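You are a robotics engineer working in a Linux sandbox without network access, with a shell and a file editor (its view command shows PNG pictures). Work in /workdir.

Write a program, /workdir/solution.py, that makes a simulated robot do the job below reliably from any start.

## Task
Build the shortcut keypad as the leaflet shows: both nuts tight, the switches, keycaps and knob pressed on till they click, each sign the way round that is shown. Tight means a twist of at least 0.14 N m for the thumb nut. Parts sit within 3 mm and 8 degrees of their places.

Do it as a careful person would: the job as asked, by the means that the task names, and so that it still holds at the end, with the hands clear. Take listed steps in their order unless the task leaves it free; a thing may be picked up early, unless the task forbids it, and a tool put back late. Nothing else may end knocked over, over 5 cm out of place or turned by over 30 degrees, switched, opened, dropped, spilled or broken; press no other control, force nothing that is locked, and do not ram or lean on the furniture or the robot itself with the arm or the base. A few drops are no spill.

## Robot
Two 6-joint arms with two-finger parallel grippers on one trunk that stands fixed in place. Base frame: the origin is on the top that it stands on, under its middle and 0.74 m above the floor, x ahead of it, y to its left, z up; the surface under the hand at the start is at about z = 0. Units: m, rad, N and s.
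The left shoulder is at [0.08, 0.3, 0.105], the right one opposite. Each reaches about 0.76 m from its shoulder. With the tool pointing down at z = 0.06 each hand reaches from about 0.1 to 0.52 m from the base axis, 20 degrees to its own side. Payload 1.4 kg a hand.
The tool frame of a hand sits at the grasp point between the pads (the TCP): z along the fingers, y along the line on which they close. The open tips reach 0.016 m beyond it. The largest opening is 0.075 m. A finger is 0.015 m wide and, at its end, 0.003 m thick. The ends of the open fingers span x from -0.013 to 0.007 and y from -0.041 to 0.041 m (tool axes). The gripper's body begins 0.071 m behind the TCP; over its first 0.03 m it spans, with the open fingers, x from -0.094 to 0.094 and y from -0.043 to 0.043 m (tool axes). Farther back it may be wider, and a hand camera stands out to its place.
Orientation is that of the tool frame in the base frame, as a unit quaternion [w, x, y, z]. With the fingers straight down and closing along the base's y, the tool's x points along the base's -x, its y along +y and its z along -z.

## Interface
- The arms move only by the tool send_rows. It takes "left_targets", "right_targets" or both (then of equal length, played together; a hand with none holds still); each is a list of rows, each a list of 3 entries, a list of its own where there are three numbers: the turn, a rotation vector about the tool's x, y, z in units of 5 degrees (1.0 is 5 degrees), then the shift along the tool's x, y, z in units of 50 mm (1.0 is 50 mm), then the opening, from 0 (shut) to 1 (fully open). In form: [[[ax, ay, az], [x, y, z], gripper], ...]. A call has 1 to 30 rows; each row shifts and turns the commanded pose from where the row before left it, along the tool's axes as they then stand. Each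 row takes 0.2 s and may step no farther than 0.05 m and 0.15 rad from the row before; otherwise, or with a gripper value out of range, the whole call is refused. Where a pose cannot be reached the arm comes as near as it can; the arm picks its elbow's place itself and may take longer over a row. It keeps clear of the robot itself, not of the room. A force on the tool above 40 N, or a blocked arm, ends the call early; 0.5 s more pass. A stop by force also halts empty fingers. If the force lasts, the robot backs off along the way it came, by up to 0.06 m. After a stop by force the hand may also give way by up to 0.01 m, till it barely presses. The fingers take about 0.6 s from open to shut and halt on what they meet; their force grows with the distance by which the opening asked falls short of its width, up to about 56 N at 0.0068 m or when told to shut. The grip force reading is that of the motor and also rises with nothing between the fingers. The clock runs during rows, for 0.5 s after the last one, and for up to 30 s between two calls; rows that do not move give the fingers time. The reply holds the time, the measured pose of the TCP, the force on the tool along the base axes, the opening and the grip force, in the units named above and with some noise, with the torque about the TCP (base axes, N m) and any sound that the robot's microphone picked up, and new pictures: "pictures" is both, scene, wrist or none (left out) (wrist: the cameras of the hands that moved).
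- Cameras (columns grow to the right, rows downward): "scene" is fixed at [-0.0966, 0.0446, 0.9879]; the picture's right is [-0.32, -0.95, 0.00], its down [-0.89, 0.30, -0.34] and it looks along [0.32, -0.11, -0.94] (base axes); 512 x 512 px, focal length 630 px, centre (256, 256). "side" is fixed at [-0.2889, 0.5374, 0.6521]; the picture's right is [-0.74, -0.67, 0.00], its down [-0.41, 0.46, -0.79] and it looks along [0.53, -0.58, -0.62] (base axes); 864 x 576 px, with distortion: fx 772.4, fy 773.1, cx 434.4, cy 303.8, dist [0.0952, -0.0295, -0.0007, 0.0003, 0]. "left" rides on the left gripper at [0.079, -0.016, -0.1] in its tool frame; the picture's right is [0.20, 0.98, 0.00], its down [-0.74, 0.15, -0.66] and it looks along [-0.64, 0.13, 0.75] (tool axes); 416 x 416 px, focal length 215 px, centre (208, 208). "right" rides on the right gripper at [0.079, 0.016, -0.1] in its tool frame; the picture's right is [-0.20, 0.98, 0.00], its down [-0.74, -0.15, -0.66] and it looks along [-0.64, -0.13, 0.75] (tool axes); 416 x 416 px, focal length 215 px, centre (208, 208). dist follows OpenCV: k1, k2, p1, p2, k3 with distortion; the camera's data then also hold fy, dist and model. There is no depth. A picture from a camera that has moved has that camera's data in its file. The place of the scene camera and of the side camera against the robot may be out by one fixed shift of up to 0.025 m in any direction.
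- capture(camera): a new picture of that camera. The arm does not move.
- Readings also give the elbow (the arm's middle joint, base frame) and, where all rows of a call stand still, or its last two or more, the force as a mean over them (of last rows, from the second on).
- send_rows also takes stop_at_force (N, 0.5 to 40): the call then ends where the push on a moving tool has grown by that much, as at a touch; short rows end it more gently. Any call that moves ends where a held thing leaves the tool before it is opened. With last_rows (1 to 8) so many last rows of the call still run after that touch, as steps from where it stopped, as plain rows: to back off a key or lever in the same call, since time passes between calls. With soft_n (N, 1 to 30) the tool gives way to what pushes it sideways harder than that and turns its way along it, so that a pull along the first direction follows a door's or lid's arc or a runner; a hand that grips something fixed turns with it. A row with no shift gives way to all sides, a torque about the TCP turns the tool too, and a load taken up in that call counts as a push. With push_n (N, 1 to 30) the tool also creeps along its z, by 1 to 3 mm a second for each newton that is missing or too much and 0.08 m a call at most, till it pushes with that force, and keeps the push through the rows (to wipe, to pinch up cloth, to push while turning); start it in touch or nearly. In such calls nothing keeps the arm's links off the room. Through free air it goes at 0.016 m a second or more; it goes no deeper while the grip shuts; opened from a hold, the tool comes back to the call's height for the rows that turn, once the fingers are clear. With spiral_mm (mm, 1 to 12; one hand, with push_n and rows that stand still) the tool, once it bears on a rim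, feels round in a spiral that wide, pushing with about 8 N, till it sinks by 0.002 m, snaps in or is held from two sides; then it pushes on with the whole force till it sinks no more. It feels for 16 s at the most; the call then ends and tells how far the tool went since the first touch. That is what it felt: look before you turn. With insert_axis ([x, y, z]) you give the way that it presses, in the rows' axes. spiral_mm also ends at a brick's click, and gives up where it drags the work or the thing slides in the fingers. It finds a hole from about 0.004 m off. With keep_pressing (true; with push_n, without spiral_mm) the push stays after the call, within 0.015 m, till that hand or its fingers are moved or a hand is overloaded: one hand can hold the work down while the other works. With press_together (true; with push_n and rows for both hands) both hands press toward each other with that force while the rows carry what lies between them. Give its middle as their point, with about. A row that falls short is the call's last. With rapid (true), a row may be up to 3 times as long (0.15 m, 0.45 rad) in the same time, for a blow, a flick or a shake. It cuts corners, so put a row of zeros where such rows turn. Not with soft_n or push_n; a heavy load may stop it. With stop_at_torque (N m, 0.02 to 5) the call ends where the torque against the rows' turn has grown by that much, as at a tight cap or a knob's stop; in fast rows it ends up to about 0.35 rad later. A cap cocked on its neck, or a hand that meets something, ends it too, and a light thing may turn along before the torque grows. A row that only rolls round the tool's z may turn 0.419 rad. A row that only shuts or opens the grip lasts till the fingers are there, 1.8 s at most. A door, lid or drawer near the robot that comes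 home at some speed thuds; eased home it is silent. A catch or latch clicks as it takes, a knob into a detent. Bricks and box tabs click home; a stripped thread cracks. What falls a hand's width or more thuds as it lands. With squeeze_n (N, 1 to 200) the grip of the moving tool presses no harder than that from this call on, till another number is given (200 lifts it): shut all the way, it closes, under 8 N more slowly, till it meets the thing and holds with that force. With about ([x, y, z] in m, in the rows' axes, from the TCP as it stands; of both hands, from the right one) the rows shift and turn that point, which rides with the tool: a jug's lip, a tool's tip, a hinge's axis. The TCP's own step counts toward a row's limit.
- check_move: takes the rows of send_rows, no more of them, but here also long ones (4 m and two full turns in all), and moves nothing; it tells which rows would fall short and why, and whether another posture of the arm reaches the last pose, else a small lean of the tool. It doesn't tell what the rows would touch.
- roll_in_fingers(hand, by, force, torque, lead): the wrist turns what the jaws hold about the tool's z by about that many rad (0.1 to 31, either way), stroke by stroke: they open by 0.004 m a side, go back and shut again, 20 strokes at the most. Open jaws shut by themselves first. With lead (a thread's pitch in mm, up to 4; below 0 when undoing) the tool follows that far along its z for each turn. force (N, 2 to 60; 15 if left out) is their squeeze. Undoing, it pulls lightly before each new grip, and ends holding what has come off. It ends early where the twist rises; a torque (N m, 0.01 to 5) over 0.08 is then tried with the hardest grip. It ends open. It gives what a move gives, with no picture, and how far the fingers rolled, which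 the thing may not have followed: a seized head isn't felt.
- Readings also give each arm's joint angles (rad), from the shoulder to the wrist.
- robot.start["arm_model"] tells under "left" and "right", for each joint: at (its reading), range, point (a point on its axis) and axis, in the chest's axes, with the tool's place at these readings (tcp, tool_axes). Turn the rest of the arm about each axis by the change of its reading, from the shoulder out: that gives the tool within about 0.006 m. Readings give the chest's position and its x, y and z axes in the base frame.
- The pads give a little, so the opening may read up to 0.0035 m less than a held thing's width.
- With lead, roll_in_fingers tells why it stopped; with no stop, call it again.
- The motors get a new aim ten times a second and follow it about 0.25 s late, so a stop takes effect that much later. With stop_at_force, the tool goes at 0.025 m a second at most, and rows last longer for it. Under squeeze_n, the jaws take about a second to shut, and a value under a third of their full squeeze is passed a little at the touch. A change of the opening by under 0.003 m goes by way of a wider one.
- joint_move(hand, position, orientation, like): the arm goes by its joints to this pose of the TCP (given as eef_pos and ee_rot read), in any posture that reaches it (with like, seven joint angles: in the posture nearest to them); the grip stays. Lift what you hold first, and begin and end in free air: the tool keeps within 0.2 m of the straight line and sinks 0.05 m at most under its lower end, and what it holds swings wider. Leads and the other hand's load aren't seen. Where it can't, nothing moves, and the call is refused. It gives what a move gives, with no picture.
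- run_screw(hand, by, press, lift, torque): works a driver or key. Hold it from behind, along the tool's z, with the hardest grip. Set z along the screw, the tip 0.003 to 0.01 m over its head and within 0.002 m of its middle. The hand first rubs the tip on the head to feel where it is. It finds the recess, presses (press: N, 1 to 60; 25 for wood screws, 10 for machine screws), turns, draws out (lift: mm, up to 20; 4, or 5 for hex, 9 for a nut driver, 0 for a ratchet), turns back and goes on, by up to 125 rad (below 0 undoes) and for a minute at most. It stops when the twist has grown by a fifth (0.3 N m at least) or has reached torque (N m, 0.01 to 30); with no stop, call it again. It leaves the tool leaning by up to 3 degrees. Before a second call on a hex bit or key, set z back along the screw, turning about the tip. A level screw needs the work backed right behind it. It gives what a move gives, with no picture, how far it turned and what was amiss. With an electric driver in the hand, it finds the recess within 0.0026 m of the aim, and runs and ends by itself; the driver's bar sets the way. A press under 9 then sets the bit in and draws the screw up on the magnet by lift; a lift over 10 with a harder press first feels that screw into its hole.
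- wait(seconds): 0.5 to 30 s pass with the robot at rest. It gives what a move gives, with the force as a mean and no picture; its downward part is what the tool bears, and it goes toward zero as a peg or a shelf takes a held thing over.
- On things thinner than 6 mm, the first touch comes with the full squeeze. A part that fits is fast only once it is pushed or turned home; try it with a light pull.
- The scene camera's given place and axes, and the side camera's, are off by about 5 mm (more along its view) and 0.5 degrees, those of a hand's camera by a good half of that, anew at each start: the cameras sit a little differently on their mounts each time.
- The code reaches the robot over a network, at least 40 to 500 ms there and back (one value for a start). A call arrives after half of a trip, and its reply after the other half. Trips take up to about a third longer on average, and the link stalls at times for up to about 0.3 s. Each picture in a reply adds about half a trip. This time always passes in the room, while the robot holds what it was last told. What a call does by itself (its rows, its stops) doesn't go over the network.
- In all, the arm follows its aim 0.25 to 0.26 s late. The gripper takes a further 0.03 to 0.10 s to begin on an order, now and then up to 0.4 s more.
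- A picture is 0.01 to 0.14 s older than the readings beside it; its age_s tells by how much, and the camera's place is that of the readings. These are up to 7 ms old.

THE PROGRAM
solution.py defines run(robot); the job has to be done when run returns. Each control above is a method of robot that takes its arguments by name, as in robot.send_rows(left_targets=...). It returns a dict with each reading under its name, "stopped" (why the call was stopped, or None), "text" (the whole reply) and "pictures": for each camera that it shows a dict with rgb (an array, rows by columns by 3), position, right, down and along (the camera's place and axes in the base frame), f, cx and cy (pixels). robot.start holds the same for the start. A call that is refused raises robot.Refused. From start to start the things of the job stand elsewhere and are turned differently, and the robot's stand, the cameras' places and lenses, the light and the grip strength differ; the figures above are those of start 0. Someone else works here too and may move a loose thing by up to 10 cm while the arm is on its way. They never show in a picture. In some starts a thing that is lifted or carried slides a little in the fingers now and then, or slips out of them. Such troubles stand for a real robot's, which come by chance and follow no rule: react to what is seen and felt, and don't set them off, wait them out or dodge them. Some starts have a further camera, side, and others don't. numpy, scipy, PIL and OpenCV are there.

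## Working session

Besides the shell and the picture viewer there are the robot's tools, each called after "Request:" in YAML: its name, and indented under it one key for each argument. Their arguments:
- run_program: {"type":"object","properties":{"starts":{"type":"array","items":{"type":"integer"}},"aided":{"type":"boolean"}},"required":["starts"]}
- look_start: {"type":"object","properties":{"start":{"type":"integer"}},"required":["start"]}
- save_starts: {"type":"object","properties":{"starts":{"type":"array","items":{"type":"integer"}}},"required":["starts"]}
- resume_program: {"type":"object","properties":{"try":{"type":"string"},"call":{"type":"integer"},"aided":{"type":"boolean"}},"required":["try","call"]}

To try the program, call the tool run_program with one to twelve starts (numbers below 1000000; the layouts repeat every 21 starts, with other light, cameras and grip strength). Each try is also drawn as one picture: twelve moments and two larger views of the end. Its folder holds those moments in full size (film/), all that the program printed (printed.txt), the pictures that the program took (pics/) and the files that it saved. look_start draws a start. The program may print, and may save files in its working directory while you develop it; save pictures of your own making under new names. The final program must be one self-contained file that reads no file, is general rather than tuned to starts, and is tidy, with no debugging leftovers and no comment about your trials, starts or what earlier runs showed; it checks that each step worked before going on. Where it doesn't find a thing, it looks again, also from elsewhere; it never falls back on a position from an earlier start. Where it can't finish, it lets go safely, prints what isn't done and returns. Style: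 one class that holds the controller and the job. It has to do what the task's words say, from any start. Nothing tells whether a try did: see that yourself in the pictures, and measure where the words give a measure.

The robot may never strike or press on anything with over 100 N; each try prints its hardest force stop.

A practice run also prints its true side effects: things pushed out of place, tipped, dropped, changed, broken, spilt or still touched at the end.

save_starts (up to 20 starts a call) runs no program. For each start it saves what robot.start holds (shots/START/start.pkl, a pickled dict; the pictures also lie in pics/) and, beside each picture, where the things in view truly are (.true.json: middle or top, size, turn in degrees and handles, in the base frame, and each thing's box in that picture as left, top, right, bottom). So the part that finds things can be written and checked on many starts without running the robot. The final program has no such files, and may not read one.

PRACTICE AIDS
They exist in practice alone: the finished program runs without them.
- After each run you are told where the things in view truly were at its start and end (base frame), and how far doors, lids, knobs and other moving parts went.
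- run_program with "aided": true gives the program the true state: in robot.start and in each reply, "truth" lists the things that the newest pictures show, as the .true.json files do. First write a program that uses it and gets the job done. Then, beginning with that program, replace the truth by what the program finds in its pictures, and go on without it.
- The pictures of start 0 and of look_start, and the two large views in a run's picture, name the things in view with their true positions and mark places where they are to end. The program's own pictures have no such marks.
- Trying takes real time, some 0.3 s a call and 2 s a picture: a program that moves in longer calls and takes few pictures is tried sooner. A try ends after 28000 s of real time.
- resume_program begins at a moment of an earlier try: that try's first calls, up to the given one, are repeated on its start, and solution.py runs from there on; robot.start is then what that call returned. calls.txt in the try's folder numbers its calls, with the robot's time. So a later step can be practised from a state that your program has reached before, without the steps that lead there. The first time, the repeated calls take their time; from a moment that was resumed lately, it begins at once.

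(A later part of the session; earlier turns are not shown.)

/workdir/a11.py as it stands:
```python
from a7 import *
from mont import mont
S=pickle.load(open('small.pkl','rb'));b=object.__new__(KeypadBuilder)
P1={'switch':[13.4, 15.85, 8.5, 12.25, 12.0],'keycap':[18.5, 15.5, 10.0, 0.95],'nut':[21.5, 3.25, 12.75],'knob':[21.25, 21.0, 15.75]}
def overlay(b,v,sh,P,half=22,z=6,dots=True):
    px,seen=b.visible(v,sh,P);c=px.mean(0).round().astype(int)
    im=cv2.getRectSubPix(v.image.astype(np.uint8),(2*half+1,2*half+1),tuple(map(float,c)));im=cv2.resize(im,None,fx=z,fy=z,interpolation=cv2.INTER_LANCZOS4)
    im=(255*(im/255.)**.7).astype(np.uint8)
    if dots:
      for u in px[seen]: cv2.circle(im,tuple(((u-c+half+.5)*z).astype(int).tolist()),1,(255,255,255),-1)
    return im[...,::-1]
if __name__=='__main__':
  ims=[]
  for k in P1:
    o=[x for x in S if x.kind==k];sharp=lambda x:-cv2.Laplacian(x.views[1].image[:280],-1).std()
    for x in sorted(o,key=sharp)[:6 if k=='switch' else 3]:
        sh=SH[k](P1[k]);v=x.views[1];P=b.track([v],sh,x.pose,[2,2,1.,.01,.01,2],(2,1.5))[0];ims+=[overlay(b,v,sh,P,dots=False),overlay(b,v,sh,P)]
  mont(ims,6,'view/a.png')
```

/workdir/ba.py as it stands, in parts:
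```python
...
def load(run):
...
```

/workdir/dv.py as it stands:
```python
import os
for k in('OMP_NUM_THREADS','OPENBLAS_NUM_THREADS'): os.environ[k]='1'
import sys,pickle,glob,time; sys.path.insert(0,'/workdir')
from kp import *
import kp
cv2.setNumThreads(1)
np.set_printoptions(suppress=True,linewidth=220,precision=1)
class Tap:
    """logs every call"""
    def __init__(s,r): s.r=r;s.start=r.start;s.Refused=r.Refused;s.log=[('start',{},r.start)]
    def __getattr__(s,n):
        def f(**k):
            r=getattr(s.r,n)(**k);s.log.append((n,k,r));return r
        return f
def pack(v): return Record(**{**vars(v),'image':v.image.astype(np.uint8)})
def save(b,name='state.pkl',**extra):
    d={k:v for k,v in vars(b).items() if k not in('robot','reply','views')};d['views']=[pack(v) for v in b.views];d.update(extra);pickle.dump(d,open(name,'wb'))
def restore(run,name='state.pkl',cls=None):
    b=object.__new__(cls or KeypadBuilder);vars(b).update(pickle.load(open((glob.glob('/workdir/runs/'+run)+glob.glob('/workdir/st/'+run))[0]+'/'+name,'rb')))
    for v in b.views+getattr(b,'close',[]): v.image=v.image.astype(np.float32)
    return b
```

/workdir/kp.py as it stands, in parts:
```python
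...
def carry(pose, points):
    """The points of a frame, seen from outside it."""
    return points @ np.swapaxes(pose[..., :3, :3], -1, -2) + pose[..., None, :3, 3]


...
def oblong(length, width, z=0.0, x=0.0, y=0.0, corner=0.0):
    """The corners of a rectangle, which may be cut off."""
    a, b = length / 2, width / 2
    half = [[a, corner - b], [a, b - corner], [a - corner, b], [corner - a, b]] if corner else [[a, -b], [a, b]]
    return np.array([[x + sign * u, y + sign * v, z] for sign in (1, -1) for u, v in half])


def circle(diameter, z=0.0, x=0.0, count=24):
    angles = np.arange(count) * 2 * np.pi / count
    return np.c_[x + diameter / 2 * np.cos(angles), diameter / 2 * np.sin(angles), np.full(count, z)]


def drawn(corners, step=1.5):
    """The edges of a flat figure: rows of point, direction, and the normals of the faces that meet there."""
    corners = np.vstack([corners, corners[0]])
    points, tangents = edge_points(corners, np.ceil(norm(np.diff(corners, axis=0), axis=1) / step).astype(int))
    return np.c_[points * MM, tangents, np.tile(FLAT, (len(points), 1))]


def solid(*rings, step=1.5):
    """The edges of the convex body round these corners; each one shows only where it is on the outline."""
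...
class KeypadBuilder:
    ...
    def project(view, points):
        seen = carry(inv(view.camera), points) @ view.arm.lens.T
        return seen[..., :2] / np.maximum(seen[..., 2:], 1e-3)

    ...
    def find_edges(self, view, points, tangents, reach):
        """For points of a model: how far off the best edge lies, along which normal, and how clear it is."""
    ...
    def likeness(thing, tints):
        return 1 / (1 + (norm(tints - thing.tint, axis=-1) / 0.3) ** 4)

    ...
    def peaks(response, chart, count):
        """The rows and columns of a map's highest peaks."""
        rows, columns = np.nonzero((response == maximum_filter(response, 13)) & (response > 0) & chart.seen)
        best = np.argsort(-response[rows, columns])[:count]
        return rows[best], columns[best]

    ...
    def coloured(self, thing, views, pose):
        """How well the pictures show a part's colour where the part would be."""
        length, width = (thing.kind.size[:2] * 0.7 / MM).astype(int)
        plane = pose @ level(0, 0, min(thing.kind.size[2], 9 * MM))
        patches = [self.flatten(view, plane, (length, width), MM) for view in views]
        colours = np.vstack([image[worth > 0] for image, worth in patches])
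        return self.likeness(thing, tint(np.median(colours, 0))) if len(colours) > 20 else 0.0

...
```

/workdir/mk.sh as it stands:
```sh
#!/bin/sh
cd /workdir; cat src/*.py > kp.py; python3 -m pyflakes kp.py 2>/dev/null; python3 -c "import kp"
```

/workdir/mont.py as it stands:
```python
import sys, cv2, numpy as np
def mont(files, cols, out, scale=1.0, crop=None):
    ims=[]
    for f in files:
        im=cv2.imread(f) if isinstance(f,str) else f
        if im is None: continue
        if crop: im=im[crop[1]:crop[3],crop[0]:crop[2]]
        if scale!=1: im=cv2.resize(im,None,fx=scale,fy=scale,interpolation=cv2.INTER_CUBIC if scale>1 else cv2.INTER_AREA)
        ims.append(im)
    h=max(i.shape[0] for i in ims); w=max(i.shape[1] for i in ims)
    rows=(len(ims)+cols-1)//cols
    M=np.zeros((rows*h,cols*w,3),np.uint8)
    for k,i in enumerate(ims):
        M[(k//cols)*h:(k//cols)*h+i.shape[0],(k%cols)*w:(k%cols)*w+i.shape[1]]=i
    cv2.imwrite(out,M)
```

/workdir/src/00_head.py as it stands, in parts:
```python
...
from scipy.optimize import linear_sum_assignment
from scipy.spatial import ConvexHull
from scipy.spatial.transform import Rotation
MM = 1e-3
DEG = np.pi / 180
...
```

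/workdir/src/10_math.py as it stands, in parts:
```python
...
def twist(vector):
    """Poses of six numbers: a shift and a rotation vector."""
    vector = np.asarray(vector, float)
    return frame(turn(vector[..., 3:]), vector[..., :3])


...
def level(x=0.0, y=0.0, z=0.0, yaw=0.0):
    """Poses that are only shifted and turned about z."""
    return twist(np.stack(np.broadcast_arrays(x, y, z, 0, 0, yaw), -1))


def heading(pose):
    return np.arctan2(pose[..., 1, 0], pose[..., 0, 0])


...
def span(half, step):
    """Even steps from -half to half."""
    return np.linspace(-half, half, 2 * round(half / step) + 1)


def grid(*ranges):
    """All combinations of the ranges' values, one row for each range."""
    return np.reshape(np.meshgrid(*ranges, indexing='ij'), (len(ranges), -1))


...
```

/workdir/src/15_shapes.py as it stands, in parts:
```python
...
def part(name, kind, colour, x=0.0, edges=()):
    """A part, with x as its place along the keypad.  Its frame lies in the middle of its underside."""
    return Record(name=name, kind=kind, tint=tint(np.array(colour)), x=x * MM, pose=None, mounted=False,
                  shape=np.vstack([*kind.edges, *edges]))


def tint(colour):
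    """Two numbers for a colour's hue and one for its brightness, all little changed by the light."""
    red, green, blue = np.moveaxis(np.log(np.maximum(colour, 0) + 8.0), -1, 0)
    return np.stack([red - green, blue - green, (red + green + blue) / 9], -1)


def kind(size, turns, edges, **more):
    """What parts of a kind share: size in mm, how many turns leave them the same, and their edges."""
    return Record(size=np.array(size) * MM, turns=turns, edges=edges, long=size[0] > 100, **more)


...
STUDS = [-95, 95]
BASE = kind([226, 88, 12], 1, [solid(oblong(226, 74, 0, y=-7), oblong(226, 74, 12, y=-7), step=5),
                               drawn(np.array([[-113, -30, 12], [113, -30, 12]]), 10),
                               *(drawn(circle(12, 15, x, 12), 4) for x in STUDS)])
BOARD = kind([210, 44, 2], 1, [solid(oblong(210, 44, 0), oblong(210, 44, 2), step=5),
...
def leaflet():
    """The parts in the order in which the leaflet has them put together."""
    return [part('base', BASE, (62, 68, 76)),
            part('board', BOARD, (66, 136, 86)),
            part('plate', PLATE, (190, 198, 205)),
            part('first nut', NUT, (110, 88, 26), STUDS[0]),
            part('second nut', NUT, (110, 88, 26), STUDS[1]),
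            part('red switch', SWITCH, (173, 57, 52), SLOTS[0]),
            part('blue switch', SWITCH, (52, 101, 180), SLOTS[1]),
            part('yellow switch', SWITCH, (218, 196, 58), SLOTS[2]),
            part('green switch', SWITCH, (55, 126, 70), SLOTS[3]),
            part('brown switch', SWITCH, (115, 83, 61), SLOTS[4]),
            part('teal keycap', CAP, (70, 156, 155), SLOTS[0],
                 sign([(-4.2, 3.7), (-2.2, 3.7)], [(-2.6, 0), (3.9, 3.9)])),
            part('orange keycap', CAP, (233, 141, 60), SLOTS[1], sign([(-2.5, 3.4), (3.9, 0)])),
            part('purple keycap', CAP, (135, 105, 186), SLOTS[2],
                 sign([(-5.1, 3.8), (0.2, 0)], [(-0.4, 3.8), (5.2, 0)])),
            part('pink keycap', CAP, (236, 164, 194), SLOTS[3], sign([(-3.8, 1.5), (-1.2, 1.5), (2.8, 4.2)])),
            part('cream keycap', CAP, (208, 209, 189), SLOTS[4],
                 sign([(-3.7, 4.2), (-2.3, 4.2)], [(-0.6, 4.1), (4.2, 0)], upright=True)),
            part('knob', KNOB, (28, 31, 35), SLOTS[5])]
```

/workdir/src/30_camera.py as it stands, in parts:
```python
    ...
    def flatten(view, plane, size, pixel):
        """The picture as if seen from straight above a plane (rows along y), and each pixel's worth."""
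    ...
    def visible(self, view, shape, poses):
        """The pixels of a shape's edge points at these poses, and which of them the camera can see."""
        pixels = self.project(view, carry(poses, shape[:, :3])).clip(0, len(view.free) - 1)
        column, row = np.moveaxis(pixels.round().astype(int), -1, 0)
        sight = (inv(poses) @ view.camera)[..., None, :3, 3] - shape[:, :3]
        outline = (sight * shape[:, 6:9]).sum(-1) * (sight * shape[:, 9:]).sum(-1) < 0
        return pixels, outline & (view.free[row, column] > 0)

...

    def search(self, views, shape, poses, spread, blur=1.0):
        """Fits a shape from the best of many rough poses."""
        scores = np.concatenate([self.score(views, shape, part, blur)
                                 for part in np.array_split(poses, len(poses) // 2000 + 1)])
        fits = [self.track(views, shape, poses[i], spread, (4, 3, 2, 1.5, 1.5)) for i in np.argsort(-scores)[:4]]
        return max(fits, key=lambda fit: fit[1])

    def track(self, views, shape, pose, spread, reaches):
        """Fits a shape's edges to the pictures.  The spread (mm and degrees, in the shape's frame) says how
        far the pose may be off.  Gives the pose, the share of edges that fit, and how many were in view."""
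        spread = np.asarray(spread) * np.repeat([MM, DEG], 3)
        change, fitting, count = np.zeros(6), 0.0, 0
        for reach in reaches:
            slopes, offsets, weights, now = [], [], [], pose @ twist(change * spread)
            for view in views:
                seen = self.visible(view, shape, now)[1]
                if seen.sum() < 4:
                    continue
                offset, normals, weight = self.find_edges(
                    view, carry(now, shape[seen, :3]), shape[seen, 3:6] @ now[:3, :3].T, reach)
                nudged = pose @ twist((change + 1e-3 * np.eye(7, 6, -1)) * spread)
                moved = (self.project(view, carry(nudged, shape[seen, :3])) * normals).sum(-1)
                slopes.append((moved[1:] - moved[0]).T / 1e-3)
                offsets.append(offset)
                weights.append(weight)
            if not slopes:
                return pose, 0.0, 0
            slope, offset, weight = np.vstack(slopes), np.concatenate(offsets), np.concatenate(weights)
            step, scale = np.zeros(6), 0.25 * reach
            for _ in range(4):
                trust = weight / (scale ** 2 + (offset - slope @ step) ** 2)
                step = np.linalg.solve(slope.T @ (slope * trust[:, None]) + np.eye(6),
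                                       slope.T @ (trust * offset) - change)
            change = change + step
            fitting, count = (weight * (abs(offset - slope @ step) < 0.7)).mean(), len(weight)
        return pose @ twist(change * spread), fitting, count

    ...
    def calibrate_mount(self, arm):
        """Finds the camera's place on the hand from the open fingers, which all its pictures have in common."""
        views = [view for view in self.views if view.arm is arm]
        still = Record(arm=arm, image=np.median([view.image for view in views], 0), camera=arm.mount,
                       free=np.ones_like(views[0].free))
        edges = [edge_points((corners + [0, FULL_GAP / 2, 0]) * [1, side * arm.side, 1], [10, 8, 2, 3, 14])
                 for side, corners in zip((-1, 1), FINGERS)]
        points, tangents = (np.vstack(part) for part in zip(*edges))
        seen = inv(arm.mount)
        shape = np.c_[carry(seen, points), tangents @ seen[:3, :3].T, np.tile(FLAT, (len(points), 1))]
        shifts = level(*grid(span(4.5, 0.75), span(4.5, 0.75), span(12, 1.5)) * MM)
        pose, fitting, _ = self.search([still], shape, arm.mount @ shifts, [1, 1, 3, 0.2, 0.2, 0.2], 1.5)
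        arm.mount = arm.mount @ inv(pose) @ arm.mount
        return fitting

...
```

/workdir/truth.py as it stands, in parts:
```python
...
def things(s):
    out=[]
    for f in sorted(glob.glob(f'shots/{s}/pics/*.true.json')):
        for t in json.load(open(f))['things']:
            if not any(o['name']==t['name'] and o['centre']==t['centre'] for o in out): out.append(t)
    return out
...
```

View /workdir/view/a.png

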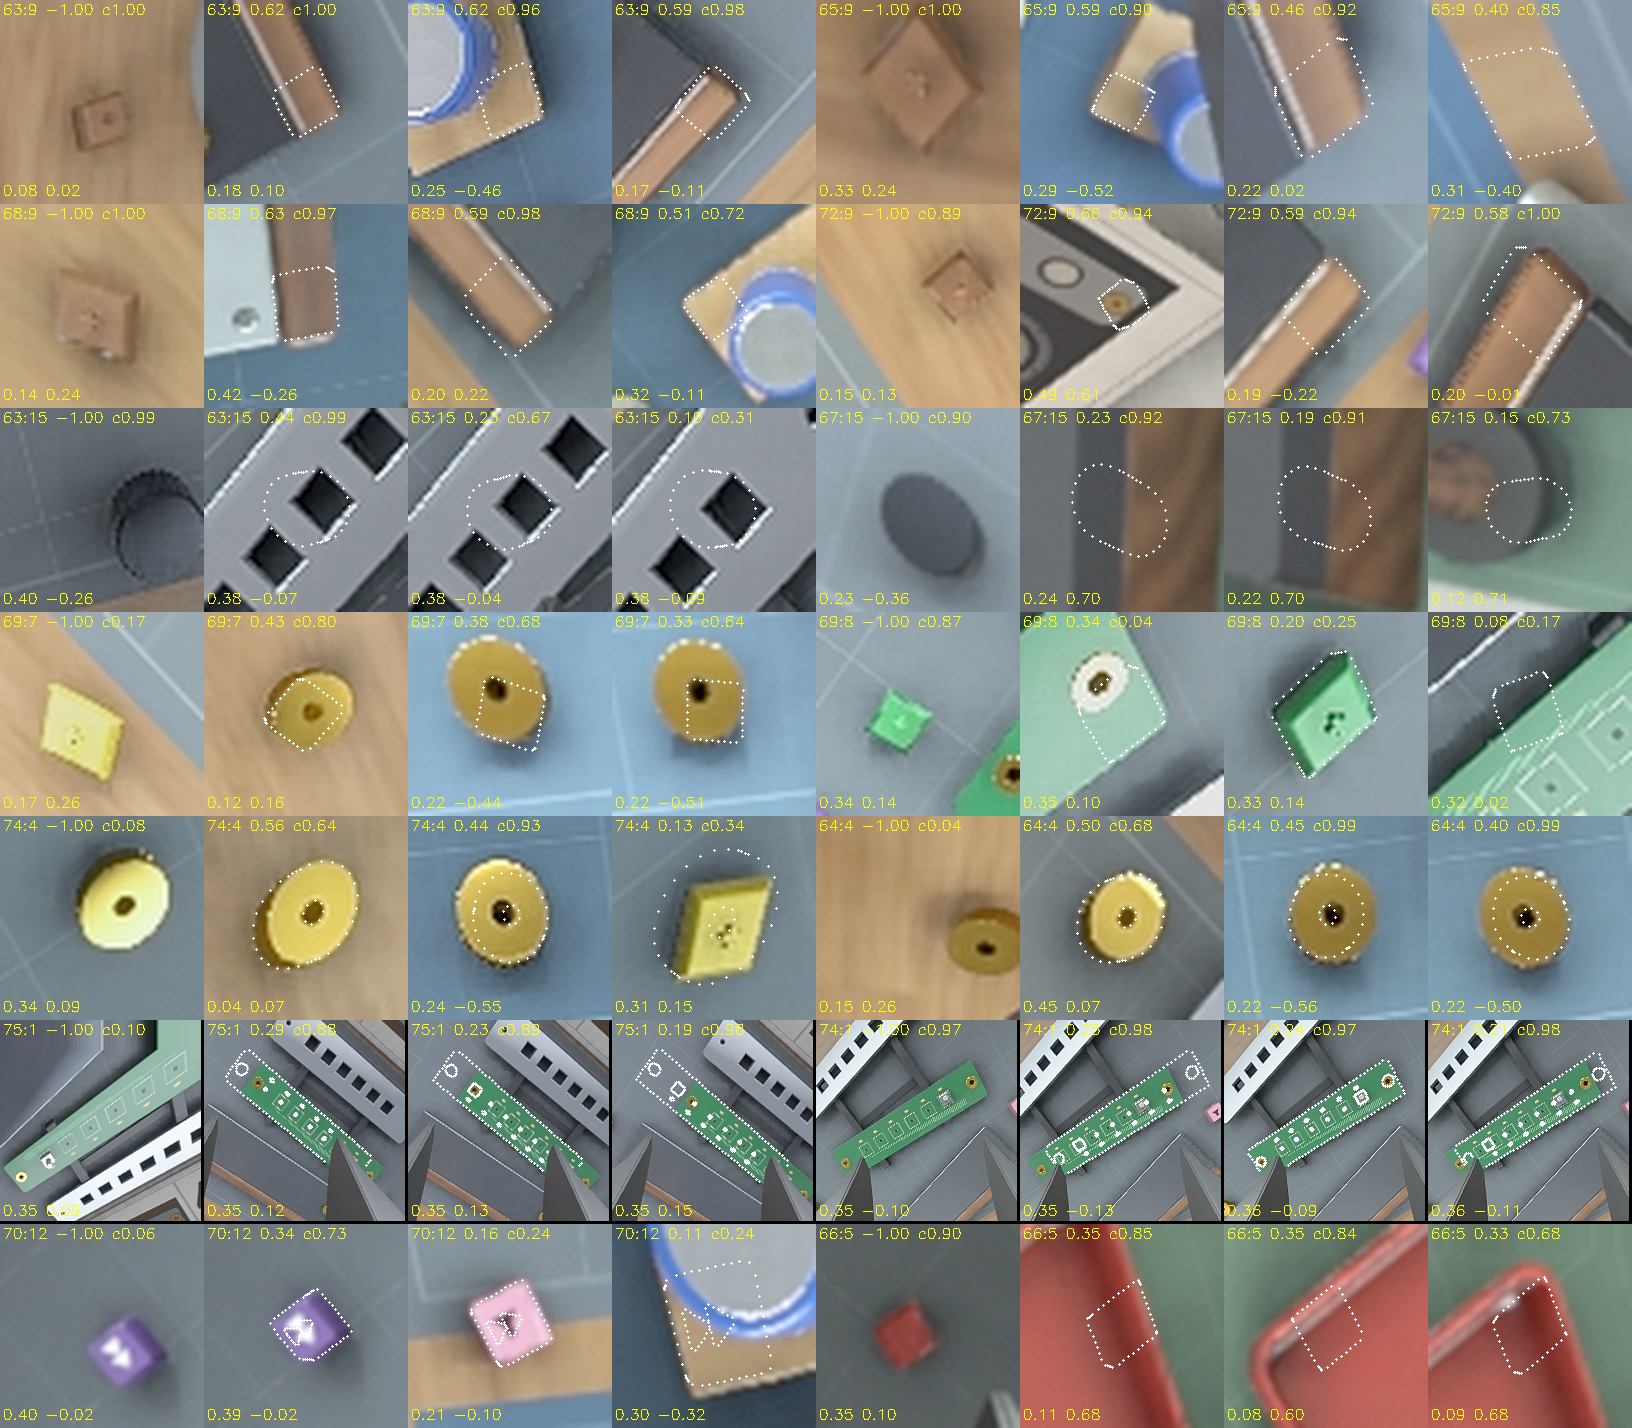

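```bash
cd /workdir; python3 - <<'E'
s=open('src/15_shapes.py').read()
a=s.index('def tint(');e=s.index('def kind(')
s=s[:a]+'''def likeness(colours, wanted):
    """How like a wanted colour these are, from 0 to 1.  Light and glare change much but the hue."""
    chroma, own = ((rgb @ np.exp(2j * np.pi / 3 * np.arange(3))) for rgb in (colours, wanted))
    change = (chroma - own) * np.exp(-1j * np.angle(own))
    shade = np.log((colours.mean(-1) + 20) / (wanted.mean() + 20))
    misfit = np.stack([change.real / (16 + 0.45 * abs(own)), change.imag / (14 + 0.13 * abs(own)), shade / 0.7])
    return 1 / (1 + norm(misfit, axis=0) ** 4)


'''+s[e:]
s=s.replace('tint=tint(np.array(colour))','colour=np.array(colour)').replace('(110, 88, 26)','(135, 112, 36)')
open('src/15_shapes.py','w').write(s)
s=open('src/30_camera.py').read()
a=s.index('    def search(');e=s.index('    def track(')
s=s[:a]+'''    def search(self, views, shape, poses, spread, blur=1.0):
        """Fits a shape from the best of many rough poses; gives the pose and its score."""
        scores = np.concatenate([self.score(views, shape, part, blur)
                                 for part in np.array_split(poses, len(poses) // 2000 + 1)])
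        fits = np.array([self.track(views, shape, poses[i], spread, (3, 2, 1.5, 1.5)) for i in np.argsort(-scores)[:3]])
        scores = self.score(views, shape, fits, 0.7)
        return fits[scores.argmax()], scores.max()

'''+s[e:]
s=s.replace("far the pose may be off.  Gives the pose, the share of edges that fit, and how many were in view.","far the pose may be off.")
s=s.replace("change, fitting, count = np.zeros(6), 0.0, 0","change = np.zeros(6)").replace("                return pose, 0.0, 0\n","                return pose\n")
s=s.replace("            fitting, count = (weight * (abs(offset - slope @ step) < 0.7)).mean(), len(weight)\n","").replace("return pose @ twist(change * spread), fitting, count","return pose @ twist(change * spread)")
s=s.replace("pose, fitting, _ = self.search([still]","pose, fitting = self.search([still]")
open('src/30_camera.py','w').write(s)
E
cat > src/40_find.py <<'E'

    # ------------------------------------------------------------------ finding the parts

    def chart(self, views, middle, half, pixel):
        """A map of the table round a point, with the direction of its edges as a doubled angle."""
        size = tuple(int(2 * extent / pixel) for extent in np.broadcast_to(half, 2))
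        total, edges, weight = 0.0, 0.0, 1e-12
        for view in views:
            image, worth = self.flatten(view, level(*middle, 9 * MM), size, pixel)
            worth = cv2.erode(worth.astype(np.float32), np.ones((3, 3))) ** 4
            down, right = np.gradient(image, axis=(0, 1))
            field = ((down - 1j * right) ** 2).sum(2) / ((down ** 2 + right ** 2).sum(2) + 50)
            total, edges, weight = total + image * worth[..., None], edges + field * worth, weight + worth
        places = np.stack(np.meshgrid(*(pixel * (np.arange(n) - (n - 1) / 2) for n in size)), -1) + middle
        return Record(image=(total / weight[..., None]).clip(0, 255).astype(np.uint8), edges=edges / weight,
                      seen=weight > 1e-5, places=places, pixel=pixel)

    @staticmethod
    def peaks(response, chart, count):
        """The rows and columns of a map's highest peaks."""
        highest = maximum_filter(response, int(20 * MM / chart.pixel))
        rows, columns = np.nonzero((response == highest) & (response > 0) & chart.seen)
        best = np.argsort(-response[rows, columns])[:count]
        return rows[best], columns[best]

    def spot_small(self, thing, chart):
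        """Rough poses where the map has the part's colour inside a small closed outline."""
        x, y = np.meshgrid(*[span(15 * MM, chart.pixel)] * 2)
        ring = np.exp(-0.5 * ((np.hypot(x, y) - 9.5 * MM) / (2.5 * MM)) ** 2) * np.exp(2j * np.arctan2(y, x))
        quarters = [ring * (x * a >= 0) * (y * b >= 0) for a in (-1, 1) for b in (-1, 1)]
        closed = np.min([-correlate(chart.edges, quarter / abs(quarter).sum()) for quarter in quarters], 0)
        response = (closed + 0.1) * likeness(cv2.medianBlur(chart.image, 7), thing.colour)
        response[self.taken(chart.places, thing)] = 0
        return level(*chart.places[self.peaks(cv2.GaussianBlur(response, (0, 0), 1) - 0.02, chart, 4)].T)

    def spot_long(self, thing, chart):
        """Rough poses where the map has the part's colour and edges that run like its outline."""
        alike = likeness(chart.image, thing.colour) * chart.seen
        x, y = np.meshgrid(*[span(0.135, chart.pixel)] * 2)
        yaws, responses = np.arange(0, 180, 3) * DEG, []
        for yaw in yaws:
            turned = (x + 1j * y) * np.exp(-1j * yaw)
            past_end, past_side = abs(turned.real) - thing.kind.size[0] / 2, abs(turned.imag) - thing.kind.size[1] / 2
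            outside = np.maximum(past_end, past_side)
            outline = np.exp(-0.5 * (outside / (3 * MM)) ** 2 + 2j * yaw) * np.where(past_end > past_side, -2, 1)
            body = (outside < 0) - 0.5 * ((outside > 0) & (outside < 15 * MM))
            responses.append(correlate(chart.edges, outline / abs(outline).sum()).clip(0)
                             * correlate(alike, body / body.sum()).clip(0))
        best = self.peaks(np.max(responses, 0), chart, 3)
        return level(*chart.places[best].T, 0, yaws[np.argmax(responses, 0)[best]])

    def taken(self, places, sought):
        """Which places on the table lie under other parts."""
        under = np.zeros(places.shape[:-1], bool)
        for thing in self.things:
            if thing is not sought and thing.pose is not None:
                own = (places - thing.pose[:2, 3]) @ thing.pose[:2, :2]
                under |= (abs(own) < thing.kind.size[:2] / 2 + 4 * MM).all(-1)
        return under

    def best_views(self, views, point, count):
        worths = np.array([self.flatten(view, level(*point), (5, 5), 4 * MM)[1].min() for view in views])
        return [views[i] for i in np.argsort(-worths)[:count] if worths[i] > 0.3 * worths.max()]

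    def examine_small(self, thing, views, rough):
        """Fits a small part near a rough pose; gives how sure that is, from 0 to 1, and the pose."""
        x, y, yaw = grid(span(6, 1.5), span(6, 1.5), np.arange(0, 360 / (thing.kind.turns or 360), 15))
        poses = level(rough[0, 3] + x * MM, rough[1, 3] + y * MM, 0, yaw * DEG)
        fits = []
        for view in self.best_views(views, rough[:3, 3], 3):
            pose, score = self.search([view], thing.shape, poses, [2, 2, 0.5, 0.1, 0.1, 8])
            fits.append((score * self.coloured(thing, [view], pose), pose))
        if not fits:
            return 0.0, rough
        return np.mean(sorted(fit[0] for fit in fits)[-2:]), max(fits, key=lambda fit: fit[0])[1]

    def examine_long(self, thing, views, rough):
        """The same for a long part, which may lie raised or aslant."""
        views = [view for view in views if self.visible(view, thing.shape, rough)[1].sum() > 40]
        views = sorted(views, key=lambda view: norm(view.camera[:3, 3] - rough[:3, 3]))[:4]
        if not views:
            return 0.0, rough
        flat = thing.kind is BASE
        x, y, z, yaw = grid(span(8, 2), span(8 if flat else 4, 2), [0] if flat else [0, 5, 10], span(2, 2))
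        poses = level(*rough[:2, 3], 0, heading(rough)) @ level(x * MM, y * MM, z * MM, yaw * DEG)
        pose, score = self.search(views, thing.shape, poses, [3, 3, 1, 0.3, 0.3, 2] if flat else [3, 3, 4, 10, 3, 2], 1.3)
        return score * self.coloured(thing, views, pose), pose

    def coloured(self, thing, views, pose):
        """How well the pictures show a part's colour where the part would be."""
        length, width = (thing.kind.size[:2] * 0.8 / MM).astype(int)
        plane = pose @ level(0, 0, min(thing.kind.size[2], 9 * MM))
        patches = [self.flatten(view, plane, (length, width), MM) for view in views]
        colours = np.vstack([image[worth > 0] for image, worth in patches])
        return np.percentile(likeness(colours, thing.colour), 70) if len(colours) > 20 else 0.0

    def find(self, thing, views, chart):
        """The surest fit of a part on a map: how sure it is, and the pose."""
        if thing.kind.long:
            fits = [self.examine_long(thing, views, rough @ level(yaw=yaw))
                    for rough in self.spot_long(thing, chart) for yaw in (0, np.pi)[:3 - thing.kind.turns]]
        else:
            fits = [self.examine_small(thing, views, rough) for rough in self.spot_small(thing, chart)]
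        return sorted(fits, key=lambda fit: -fit[0])
E
cat >> src/10_math.py <<'E'


def correlate(image, kernel):
    return fftconvolve(image, kernel[::-1, ::-1], 'same').real
E
sed -i '/^PIXEL/d; s/^from scipy.spatial import/from scipy.signal import fftconvolve\nfrom scipy.spatial import/' src/00_head.py
sed -i 's/BASE = kind(\[226, 88, 12\]/BASE = kind([226, 74, 12]/; s/oblong(226, 74, 0, y=-7), oblong(226, 74, 12, y=-7)/oblong(226, 74, 0), oblong(226, 74, 12)/; s/\[\[-113, -30, 12\], \[113, -30, 12\]\]/[[-113, -23, 12], [113, -23, 12]]/; s/drawn(circle(12, 15, x, 12), 4)/drawn(circle(12, 15, x, 12) + [0, 7, 0], 4)/' src/15_shapes.py
./mk.sh
cat > a15.py <<'E'
from dv import *
def tru(b,th):
    k=th.name.split()
    key={'base':'keypad base','board':'circuit','plate':'switch plate','nut':'thumb nut','knob':'knurled'}.get(k[-1],k[0])
    return [t for t in b.T if t['name'].startswith(key)]
if __name__=='__main__':
  for s in map(int,sys.argv[2:]):
    b=restore('x_%d'%s);b.things=leaflet();t0=time.time();ch=b.chart(b.views,[.25,.08],[.31,.63],3*MM);o=''
    for th in eval('b.things[%s]'%sys.argv[1]):
        if th.name=='first nut': ch=b.chart(b.views,[.24,b.things[2].pose[1,3]],[.28,.39],1.5*MM);o+=' %.0fs'%(time.time()-t0)
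        F=b.find(th,b.views,ch);T=tru(b,th);good=[];bad=[]
        for f,p in F:
            t=min(T,key=lambda t:norm(p[:2,3]-t['centre'][:2]));d=norm(p[:2,3]-t['centre'][:2]);per=360/(th.kind.turns or 360)
            e=(heading(p)/DEG-t['yaw']+per/2)%per-per/2
            (good if d<.025 and (abs(e)<10 or not th.kind.long) else bad).append((f,e,p))
        g=good[0] if good else (0,0,np.eye(4));th.pose=g[2]
        o+=' %s %.0f/%.0f%s'%(th.name[:3],g[0]*100,bad[0][0]*100 if bad else 0,'(yaw%.0f)'%g[1] if abs(g[1])>8 else '')
        if th.kind.long: o+='[z%.0f t%.0f]'%(g[2][2,3]*1e3,np.arccos(g[2][2,2])/DEG)
    print(s,o,'%.0fs'%(time.time()-t0),flush=True);pickle.dump(b.things,open('st/x_%d/things.pkl'%s,'wb'))
E
python3 a15.py : 63 64 65 66 67 68 69 > o1.txt & python3 a15.py : 70 71 72 73 74 75 > o2.txt; wait; cat o1.txt o2.txt
```

```text
63  bas 56/46[z-2 t1] boa 54/47[z10 t2] pla 72/28[z10 t1] 18s fir 0/12 sec 0/12 red 38/8 blu 45/15 yel 47/29 gre 44/5 bro 0/31 tea 0/6 ora 51/14 pur 44/5 pin 49/4 cre 0/34 kno 0/19 41s
64  bas 53/43[z-1 t1] boa 58/51[z2 t3] pla 77/55[z-1 t3] 15s fir 0/12 sec 0/12 red 0/7 blu 0/11 yel 54/43 gre 37/7 bro 0/26 tea 47/13(yaw179) ora 54/22 pur 0/4 pin 51/5 cre 0/30 kno 48/17 41s
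65  bas 62/52[z1 t1] boa 44/38[z10 t1] pla 67/54[z10 t2] 15s fir 43/15 sec 0/15 red 0/7 blu 44/21 yel 53/9 gre 42/4 bro 0/30 tea 0/8 ora 0/14 pur 34/6(yaw-86) pin 0/5 cre 27/15 kno 47/18 37s
66  bas 58/42[z-1 t1] boa 0/20[z0 t0] pla 43/31[z6 t2] 15s fir 0/15 sec 0/15 red 36/17 blu 0/9 yel 0/10 gre 39/18 bro 0/29 tea 50/9 ora 0/22 pur 45/3 pin 46/3 cre 0/24 kno 0/17 39s
67  bas 49/45[z1 t1] boa 49/41[z6 t3] pla 74/34[z11 t2] 14s fir 0/13 sec 0/13 red 42/9 blu 43/13 yel 0/28 gre 0/6 bro 0/26 tea 0/7 ora 0/13 pur 40/6 pin 49/9 cre 46/33(yaw-89) kno 0/19 39s
68  bas 52/47[z1 t1] boa 0/18[z0 t0] pla 69/45[z11 t3] 15s fir 0/14 sec 0/14 red 47/6 blu 42/12 yel 48/31 gre 0/24 bro 0/34 tea 0/8 ora 41/17 pur 45/6 pin 46/6 cre 53/14 kno 46/16 39s
69  bas 37/58[z-0 t1] boa 55/49[z5 t2] pla 67/44[z6 t1] 15s fir 0/13 sec 0/13 red 0/7 blu 43/14 yel 0/12 gre 30/7 bro 0/28 tea 45/10 ora 0/23 pur 44/5 pin 46/4 cre 0/25 kno 51/23 38s
70  bas 59/48[z-0 t1] boa 41/34[z10 t4] pla 44/31[z10 t2] 17s fir 0/17 sec 0/17 red 40/8 blu 0/10 yel 48/34 gre 35/5 bro 0/30 tea 0/8 ora 54/14 pur 38/6(yaw88) pin 54/6 cre 0/33 kno 48/21 41s
71  bas 62/50[z-1 t1] boa 55/47[z9 t2] pla 71/48[z8 t2] 15s fir 0/15 sec 0/15 red 43/7 blu 39/15 yel 0/22 gre 35/6 bro 0/30 tea 0/9 ora 50/16 pur 43/5 pin 55/7 cre 55/33 kno 50/21 41s
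72  bas 60/53[z-0 t0] boa 58/49[z-1 t3] pla 74/60[z9 t1] 15s fir 0/17 sec 0/17 red 37/12 blu 0/12 yel 49/12 gre 17/7 bro 0/30 tea 48/13 ora 48/18 pur 45/4 pin 48/5 cre 0/20 kno 37/19 39s
73  bas 56/46[z-1 t2] boa 59/49[z8 t5] pla 81/64[z11 t2] 15s fir 0/14 sec 0/14 red 6/15(yaw33) blu 42/12 yel 0/11 gre 39/5 bro 41/30 tea 0/11 ora 55/19 pur 49/4 pin 53/4 cre 0/37 kno 0/22 38s
74  bas 0/34[z0 t0] boa 58/49[z9 t3] pla 69/27[z7 t19] 14s fir 0/15 sec 0/15 red 0/9 blu 0/12 yel 0/42 gre 43/6 bro 0/30 tea 50/8 ora 45/14 pur 51/3 pin 52/4 cre 0/35 kno 50/17 38s
75  bas 36/53[z3 t1] boa 56/45[z10 t2] pla 78/55[z9 t1] 14s fir 0/12 sec 0/12 red 43/6 blu 0/13 yel 0/27 gre 39/6 bro 0/27 tea 51/5 ora 50/11 pur 38/5 pin 53/5 cre 0/18 kno 0/23 38s
```

```bash
cd /workdir; sed -i 's/kernel\[::-1, ::-1\], /kernel[::-1, ::-1].conj(), /' src/10_math.py; ./mk.sh
python3 a15.py : 63 64 65 66 67 68 69 > o1.txt & python3 a15.py : 70 71 72 73 74 75 > o2.txt; wait; cat o1.txt o2.txt
```

```text
63  bas 56/46[z-2 t1] boa 54/47[z10 t2] pla 72/43[z10 t1] 17s fir 37/12 sec 32/12 red 46/13 blu 45/7 yel 47/8 gre 44/6 bro 37/31 tea 47/6 ora 51/14 pur 44/5 pin 49/9 cre 55/36 kno 40/17 45s
64  bas 53/43[z-1 t1] boa 58/51[z2 t3] pla 77/55[z-1 t3] 13s fir 47/16 sec 36/16 red 47/13 blu 45/11 yel 54/12 gre 37/8 bro 41/25 tea 50/10 ora 54/22 pur 46/5 pin 53/10 cre 51/30 kno 48/20 41s
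65  bas 62/51[z0 t1] boa 44/38[z10 t1] pla 67/49[z10 t2] 15s fir 43/14 sec 39/15 red 47/10 blu 44/19 yel 53/12 gre 42/5 bro 29/30 tea 38/7 ora 51/13 pur 34/6(yaw88) pin 44/8 cre 31/21(yaw92) kno 47/18 36s
66  bas 58/42[z-1 t1] boa 35/30[z-2 t1] pla 43/31[z6 t2] 12s fir 48/13 sec 45/15 red 36/17 blu 46/8 yel 45/10 gre 39/6 bro 38/29 tea 50/9 ora 49/22 pur 45/3 pin 46/6 cre 46/32 kno 45/17 38s
67  bas 49/45[z1 t1] boa 49/41[z6 t3] pla 74/34[z11 t2] 13s fir 50/18 sec 42/18 red 42/9 blu 43/9 yel 50/8 gre 41/6 bro 36/26 tea 49/7 ora 44/13 pur 46/6 pin 49/9 cre 46/33(yaw-89) kno 45/19 36s
68  bas 52/47[z1 t1] boa 59/51[z-1 t1] pla 69/45[z11 t3] 13s fir 47/15 sec 47/15 red 47/11 blu 42/10 yel 48/11 gre 40/8 bro 38/27 tea 47/6 ora 41/18 pur 45/6 pin 46/6 cre 53/17 kno 46/19 36s
69  bas 37/58[z-0 t1] boa 55/49[z5 t2] pla 67/44[z6 t1] 12s fir 47/13 sec 45/13 red 47/10 blu 43/10 yel 41/18 gre 30/5 bro 35/28 tea 45/8 ora 41/23 pur 44/4 pin 46/11 cre 55/32 kno 51/24 32s
70  bas 59/48[z-0 t1] boa 43/35[z9 t5] pla 44/31[z10 t2] 17s fir 42/29 sec 39/29 red 40/12 blu 43/13 yel 48/9 gre 35/4 bro 32/30 tea 44/5(yaw-89) ora 54/14 pur 38/8(yaw88) pin 54/10 cre 36/34 kno 48/21 45s
71  bas 62/50[z-1 t1] boa 55/47[z9 t2] pla 71/48[z8 t2] 16s fir 43/15 sec 42/15 red 43/11 blu 39/14 yel 46/12 gre 35/5 bro 41/29 tea 48/7 ora 50/16 pur 43/4 pin 55/7 cre 55/34 kno 50/20 40s
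72  bas 60/53[z-0 t0] boa 58/49[z-1 t3] pla 74/60[z9 t1] 12s fir 46/16 sec 44/17 red 37/12 blu 44/9 yel 49/12 gre 17/6 bro 30/30 tea 48/12 ora 48/19 pur 45/5 pin 46/9 cre 51/30 kno 40/22 32s
73  bas 56/46[z-1 t2] boa 59/49[z8 t5] pla 81/64[z11 t2] 13s fir 46/13 sec 43/14 red 40/15 blu 42/12 yel 51/11 gre 39/6 bro 41/30 tea 47/10 ora 55/20 pur 49/5 pin 53/9 cre 52/37 kno 29/19 32s
74  bas 54/44[z0 t1] boa 58/49[z9 t3] pla 69/27[z7 t19] 12s fir 44/21 sec 33/21 red 48/9 blu 44/12 yel 50/9 gre 43/6 bro 37/25 tea 50/6 ora 45/13 pur 52/4 pin 52/7 cre 61/35 kno 50/18 33s
75  bas 36/53[z3 t1] boa 56/45[z10 t2] pla 78/55[z9 t1] 14s fir 49/24 sec 44/24 red 43/16 blu 45/11 yel 48/6 gre 39/7 bro 42/29 tea 51/8 ora 50/12 pur 38/7 pin 53/6 cre 21/27(yaw91) kno 48/21 33s
```

```bash
cd /workdir; cat > a16.py <<'E'
from a15 import *
from mont import mont
from a11 import overlay
ims=[]
for arg in sys.argv[1:]:
    s,i=map(int,arg.split(':'));b=restore('x_%d'%s);b.things=pickle.load(open('st/x_%d/things.pkl'%s,'rb'));th=b.things[i];ch=b.chart(b.views,[.24,b.things[2].pose[1,3]],[.28,.39],1.5*MM)
    for f,p in (b.find(th,b.views,ch)*2)[:2]:
      for v in (b.best_views(b.views,p[:3,3],2)*2)[:2]:
        im=overlay(b,v,th.shape,p,25,4).copy()
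        cv2.putText(im,'%s %.2f c%.2f'%(arg,f,b.coloured(th,[v],p)),(2,14),0,.5,(0,255,255));cv2.putText(im,'%.2f %.2f'%tuple(p[:2,3]),(2,195),0,.5,(0,255,255));ims.append(im)
mont(ims,8,'view/a.png');A=cv2.imread('view/a.png');ims=[]
for s in (69,75,67,68):
    b=restore('x_%d'%s);th=pickle.load(open('st/x_%d/things.pkl'%s,'rb'))[0];v=([v for v in b.close if 'base' in v.of]+b.best_views(b.views,th.pose[:3,3],1))[0]
    p,f=b.search([v],th.shape,th.pose@level(*grid(span(8,1),span(12,1))*MM),[3,3,1,.3,.3,2]);ims.append(overlay(b,v,th.shape,p,135,3)[150:-150])
mont(ims,2,'view/a.png');B=cv2.imread('view/a.png');cv2.imwrite('view/a.png',np.vstack([A[:,:1626],B]))
E
python3 a16.py 65:9 72:9 70:14 75:14 72:8 73:15
```

```text
(no output)
```

View /workdir/view/a.png

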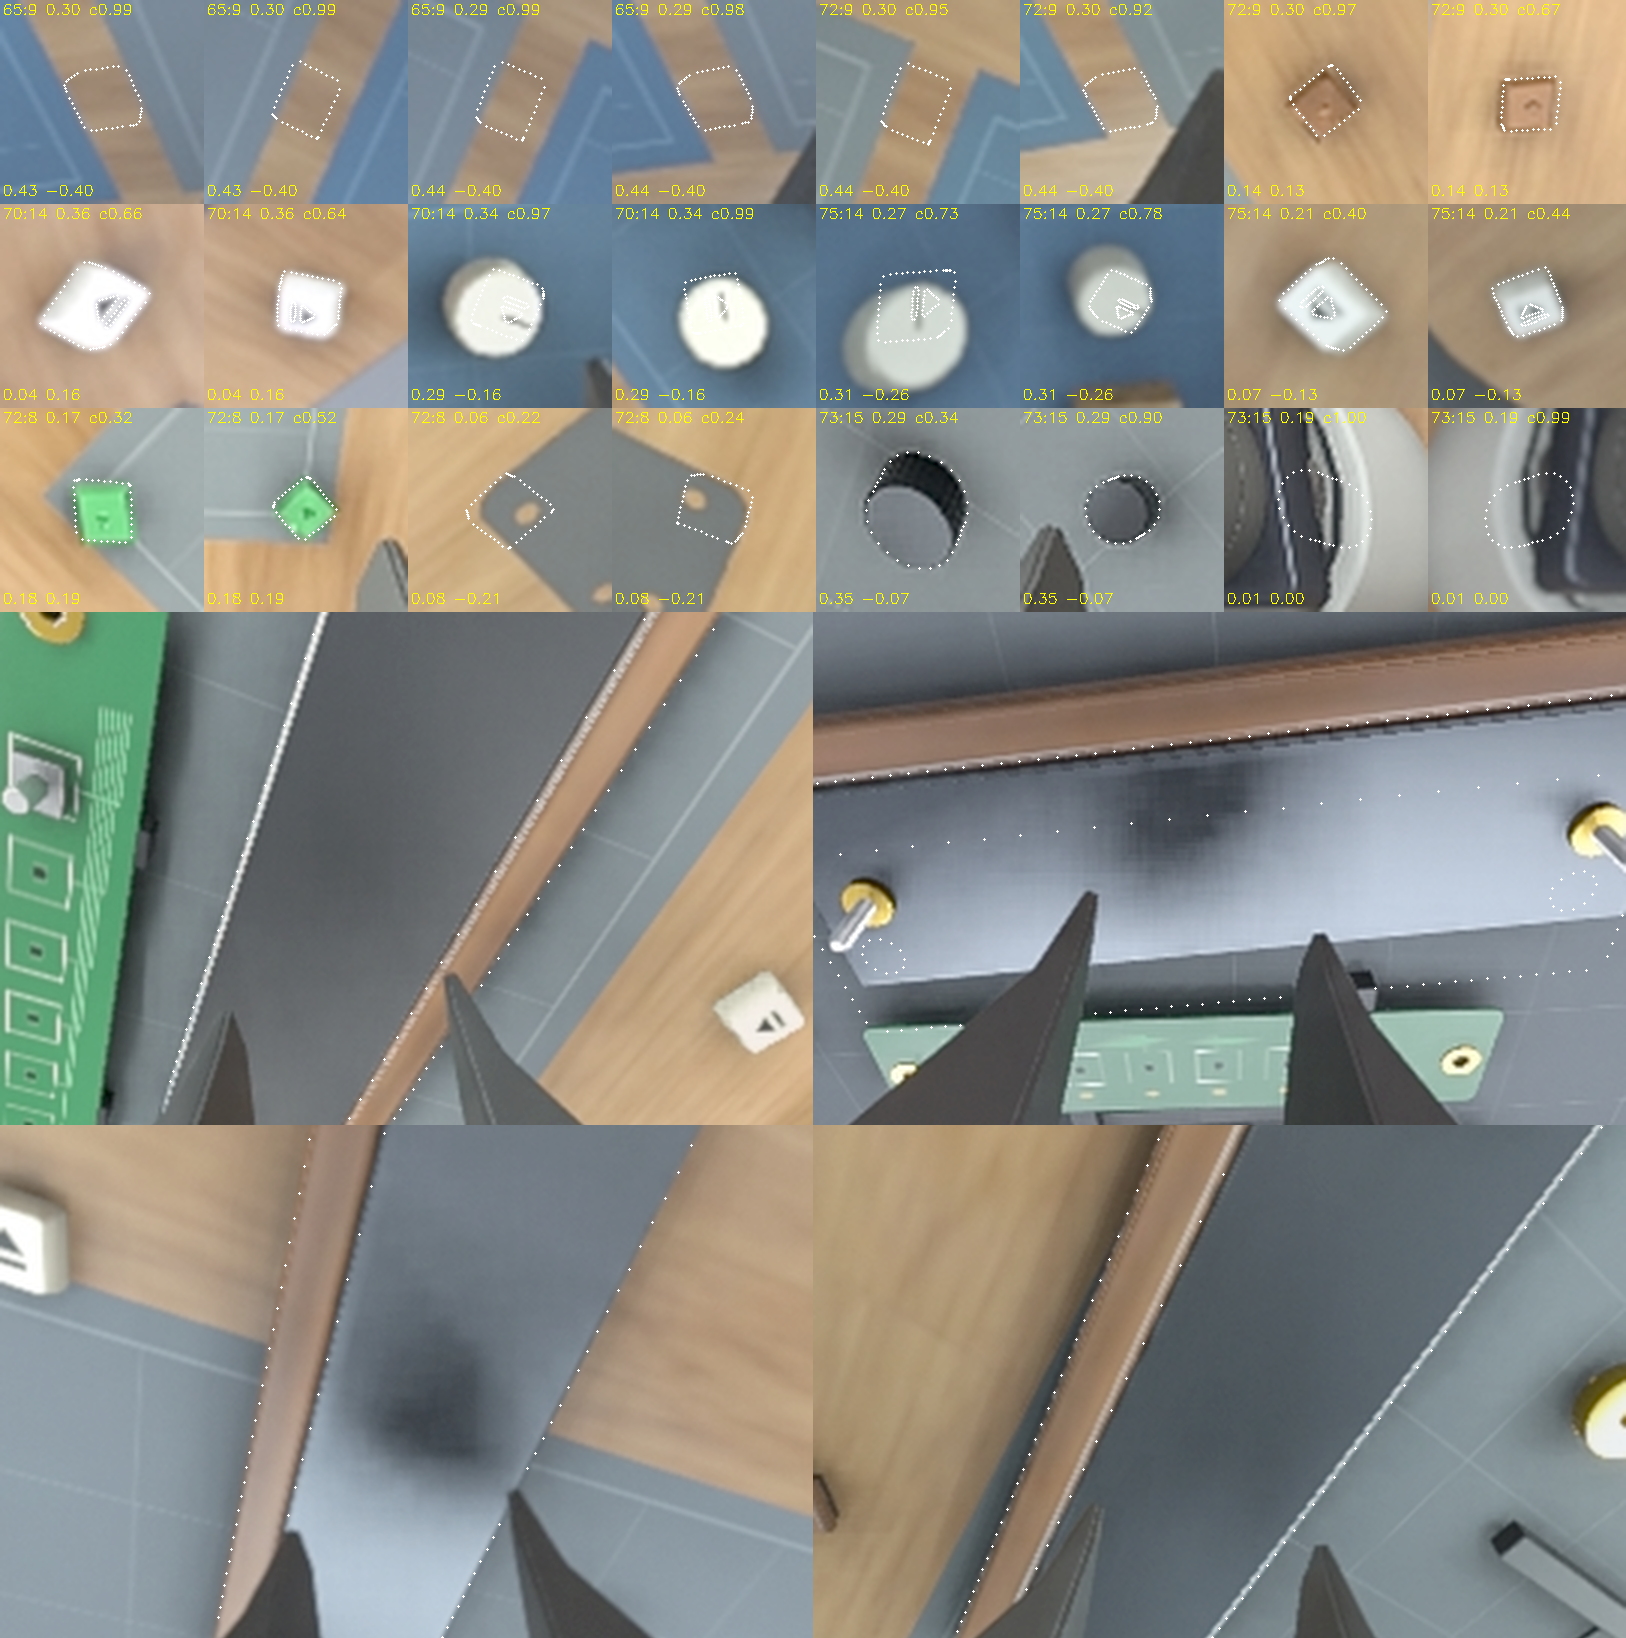

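```bash
cd /workdir; cat > a17.py <<'E'
from a15 import *
from mont import mont
from a11 import overlay
def base(p):
    return np.vstack([solid(oblong(p[0],p[1],p[2]),oblong(p[0],p[1],p[3]),step=5),drawn(np.array([[-113,p[4],p[5]],[113,p[4],p[5]]]),10),
      *(solid(circle(p[6],12,x,16)+[0,p[10],0],circle(p[6],p[7],x,16)+[0,p[10],0],step=3) for x in STUDS),
      *(solid(*[circle(d,z,x,12)+[0,p[10],0] for d,z in((p[8],16),(p[8],p[9]-3),(p[11],p[9]))],step=2) for x in STUDS)])
def board(p):
    return np.vstack([solid(oblong(p[0],p[1],0),oblong(p[0],p[1],p[2]),step=5),*(drawn(oblong(p[3],p[4],p[2],x,p[5]),2.5) for x in SLOTS),*(drawn(oblong(p[6],p[6],p[2],x)) for x in SLOTS[:5]),
       solid(oblong(p[7],p[7],2,60),oblong(p[7],p[7],p[8],60),step=2),*(drawn(circle(p[9],p[10],x,16),4) for x in STUDS),solid(circle(p[11],9,60,12),circle(p[11],p[12],60,12),step=2)])
def plate(p):
    return np.vstack([solid(oblong(p[0],p[1],p[4],corner=2),oblong(p[0],p[1],4,corner=2),step=5),*(drawn(oblong(p[2],p[2],4,x),4) for x in SLOTS),*(drawn(circle(p[3],4,x,8),4) for x in STUDS)])
M={'base':(base,[226,74,0,12,-23,12,12,15.5,5,37,7,3]),'board':(board,[210,44,2,4.5,3,13,3,12,8,13,3,6,18]),'plate':(plate,[214,48,14.4,5.6,0])}
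if __name__=='__main__':
 for k in sys.argv[1:]:
  f,p=M[k];p=np.array(p,float);o=[];i=list(M).index(k)
  for s in range(63,76):
    b=restore('x_%d'%s);th=pickle.load(open('st/x_%d/things.pkl'%s,'rb'))[i];T=tru(b,th)[0]['centre']
    vs=[v for v in b.close if k in v.of]
    if k=='base': vs=[v for v in b.close+b.views if b.visible(v,f(p),th.pose)[1].sum()>170 and norm(v.camera[:3,3]-th.pose[:3,3])<.25][:6]
    for v in vs:
        P,sc=b.search([v],f(p),th.pose@level(*grid(span(5,1),span(5,1))*MM),[3,3,3,2,2,2])
        if sc>.42: o.append((v,P))
  def cost(p):
    sh=f(p);c=0
    for v,P in o[:24]:
        P=b.track([v],sh,P,[3,3,3,2,2,2],(1.5,1.5));seen=b.visible(v,sh,P)[1]
        off,_,w=b.find_edges(v,carry(P,sh[seen,:3]),sh[seen,3:6]@P[:3,:3].T,2);c+=np.mean(w/(1+(off/.5)**2))
    return -c/len(o[:24])
  best=cost(p);print(k,len(o),best)
  for st in(1,1,.5,.5,.25):
    for j in range(len(p)):
        for d in(st,-st):
            q=p.copy();q[j]+=d;c=cost(q)
            if c<best-3e-4: best,p=c,q;break
  print(p.tolist(),round(best,3),flush=True);pickle.dump((o,p),open(k+'.pkl','wb'))
E
python3 a17.py base > o1.txt & python3 a17.py board plate > o2.txt; wait; cat o1.txt o2.txt
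cat > a18.py <<'E'
from a17 import *
b=object.__new__(KeypadBuilder);ims=[]
for k,cs in(('base',[(-95,7,20),(95,7,20)]),('board',[(60,0,5),(95,0,2)]),('plate',[(85,0,4)])):
    o,p=pickle.load(open(k+'.pkl','rb'));sh=M[k][0](p);n=0
    for v,P in sorted(o,key=lambda x:-cv2.Laplacian(x[0].image[:280],-1).std()):
        P=b.track([v],sh,P,[3,3,3,2,2,2],(1.5,1.5))
        for c in cs:
            sub=sh[norm(sh[:,:3]-np.array(c)*MM,axis=1)<.042]
            if b.visible(v,sub,P)[1].sum()>.25*len(sub) and v.free[tuple(b.project(v,carry(P,np.array([c])*MM))[0,::-1].clip(0,415).astype(int))] and n<(8 if k=='base' else 4): ims.append(overlay(b,v,sub,P,40,5));n+=1
mont(ims,4,'view/a.png')
E
python3 a18.py
```

```text
base 23 -0.5365671512766095
[224.75, 73.5, 0.5, 11.75, -23.0, 11.5, 13.0, 16.5, 5.0, 34.5, 8.0, 5.0] -0.596
board 26 -0.6548832355293731
[209.75, 43.75, 2.5, 4.5, 2.75, 13.0, 2.75, 11.25, 9.25, 13.0, 4.0, 6.0, 18.5] -0.676
plate 20 -0.7168744006077054
[214.0, 48.0, 14.15, 5.85, 3.25] -0.79
```

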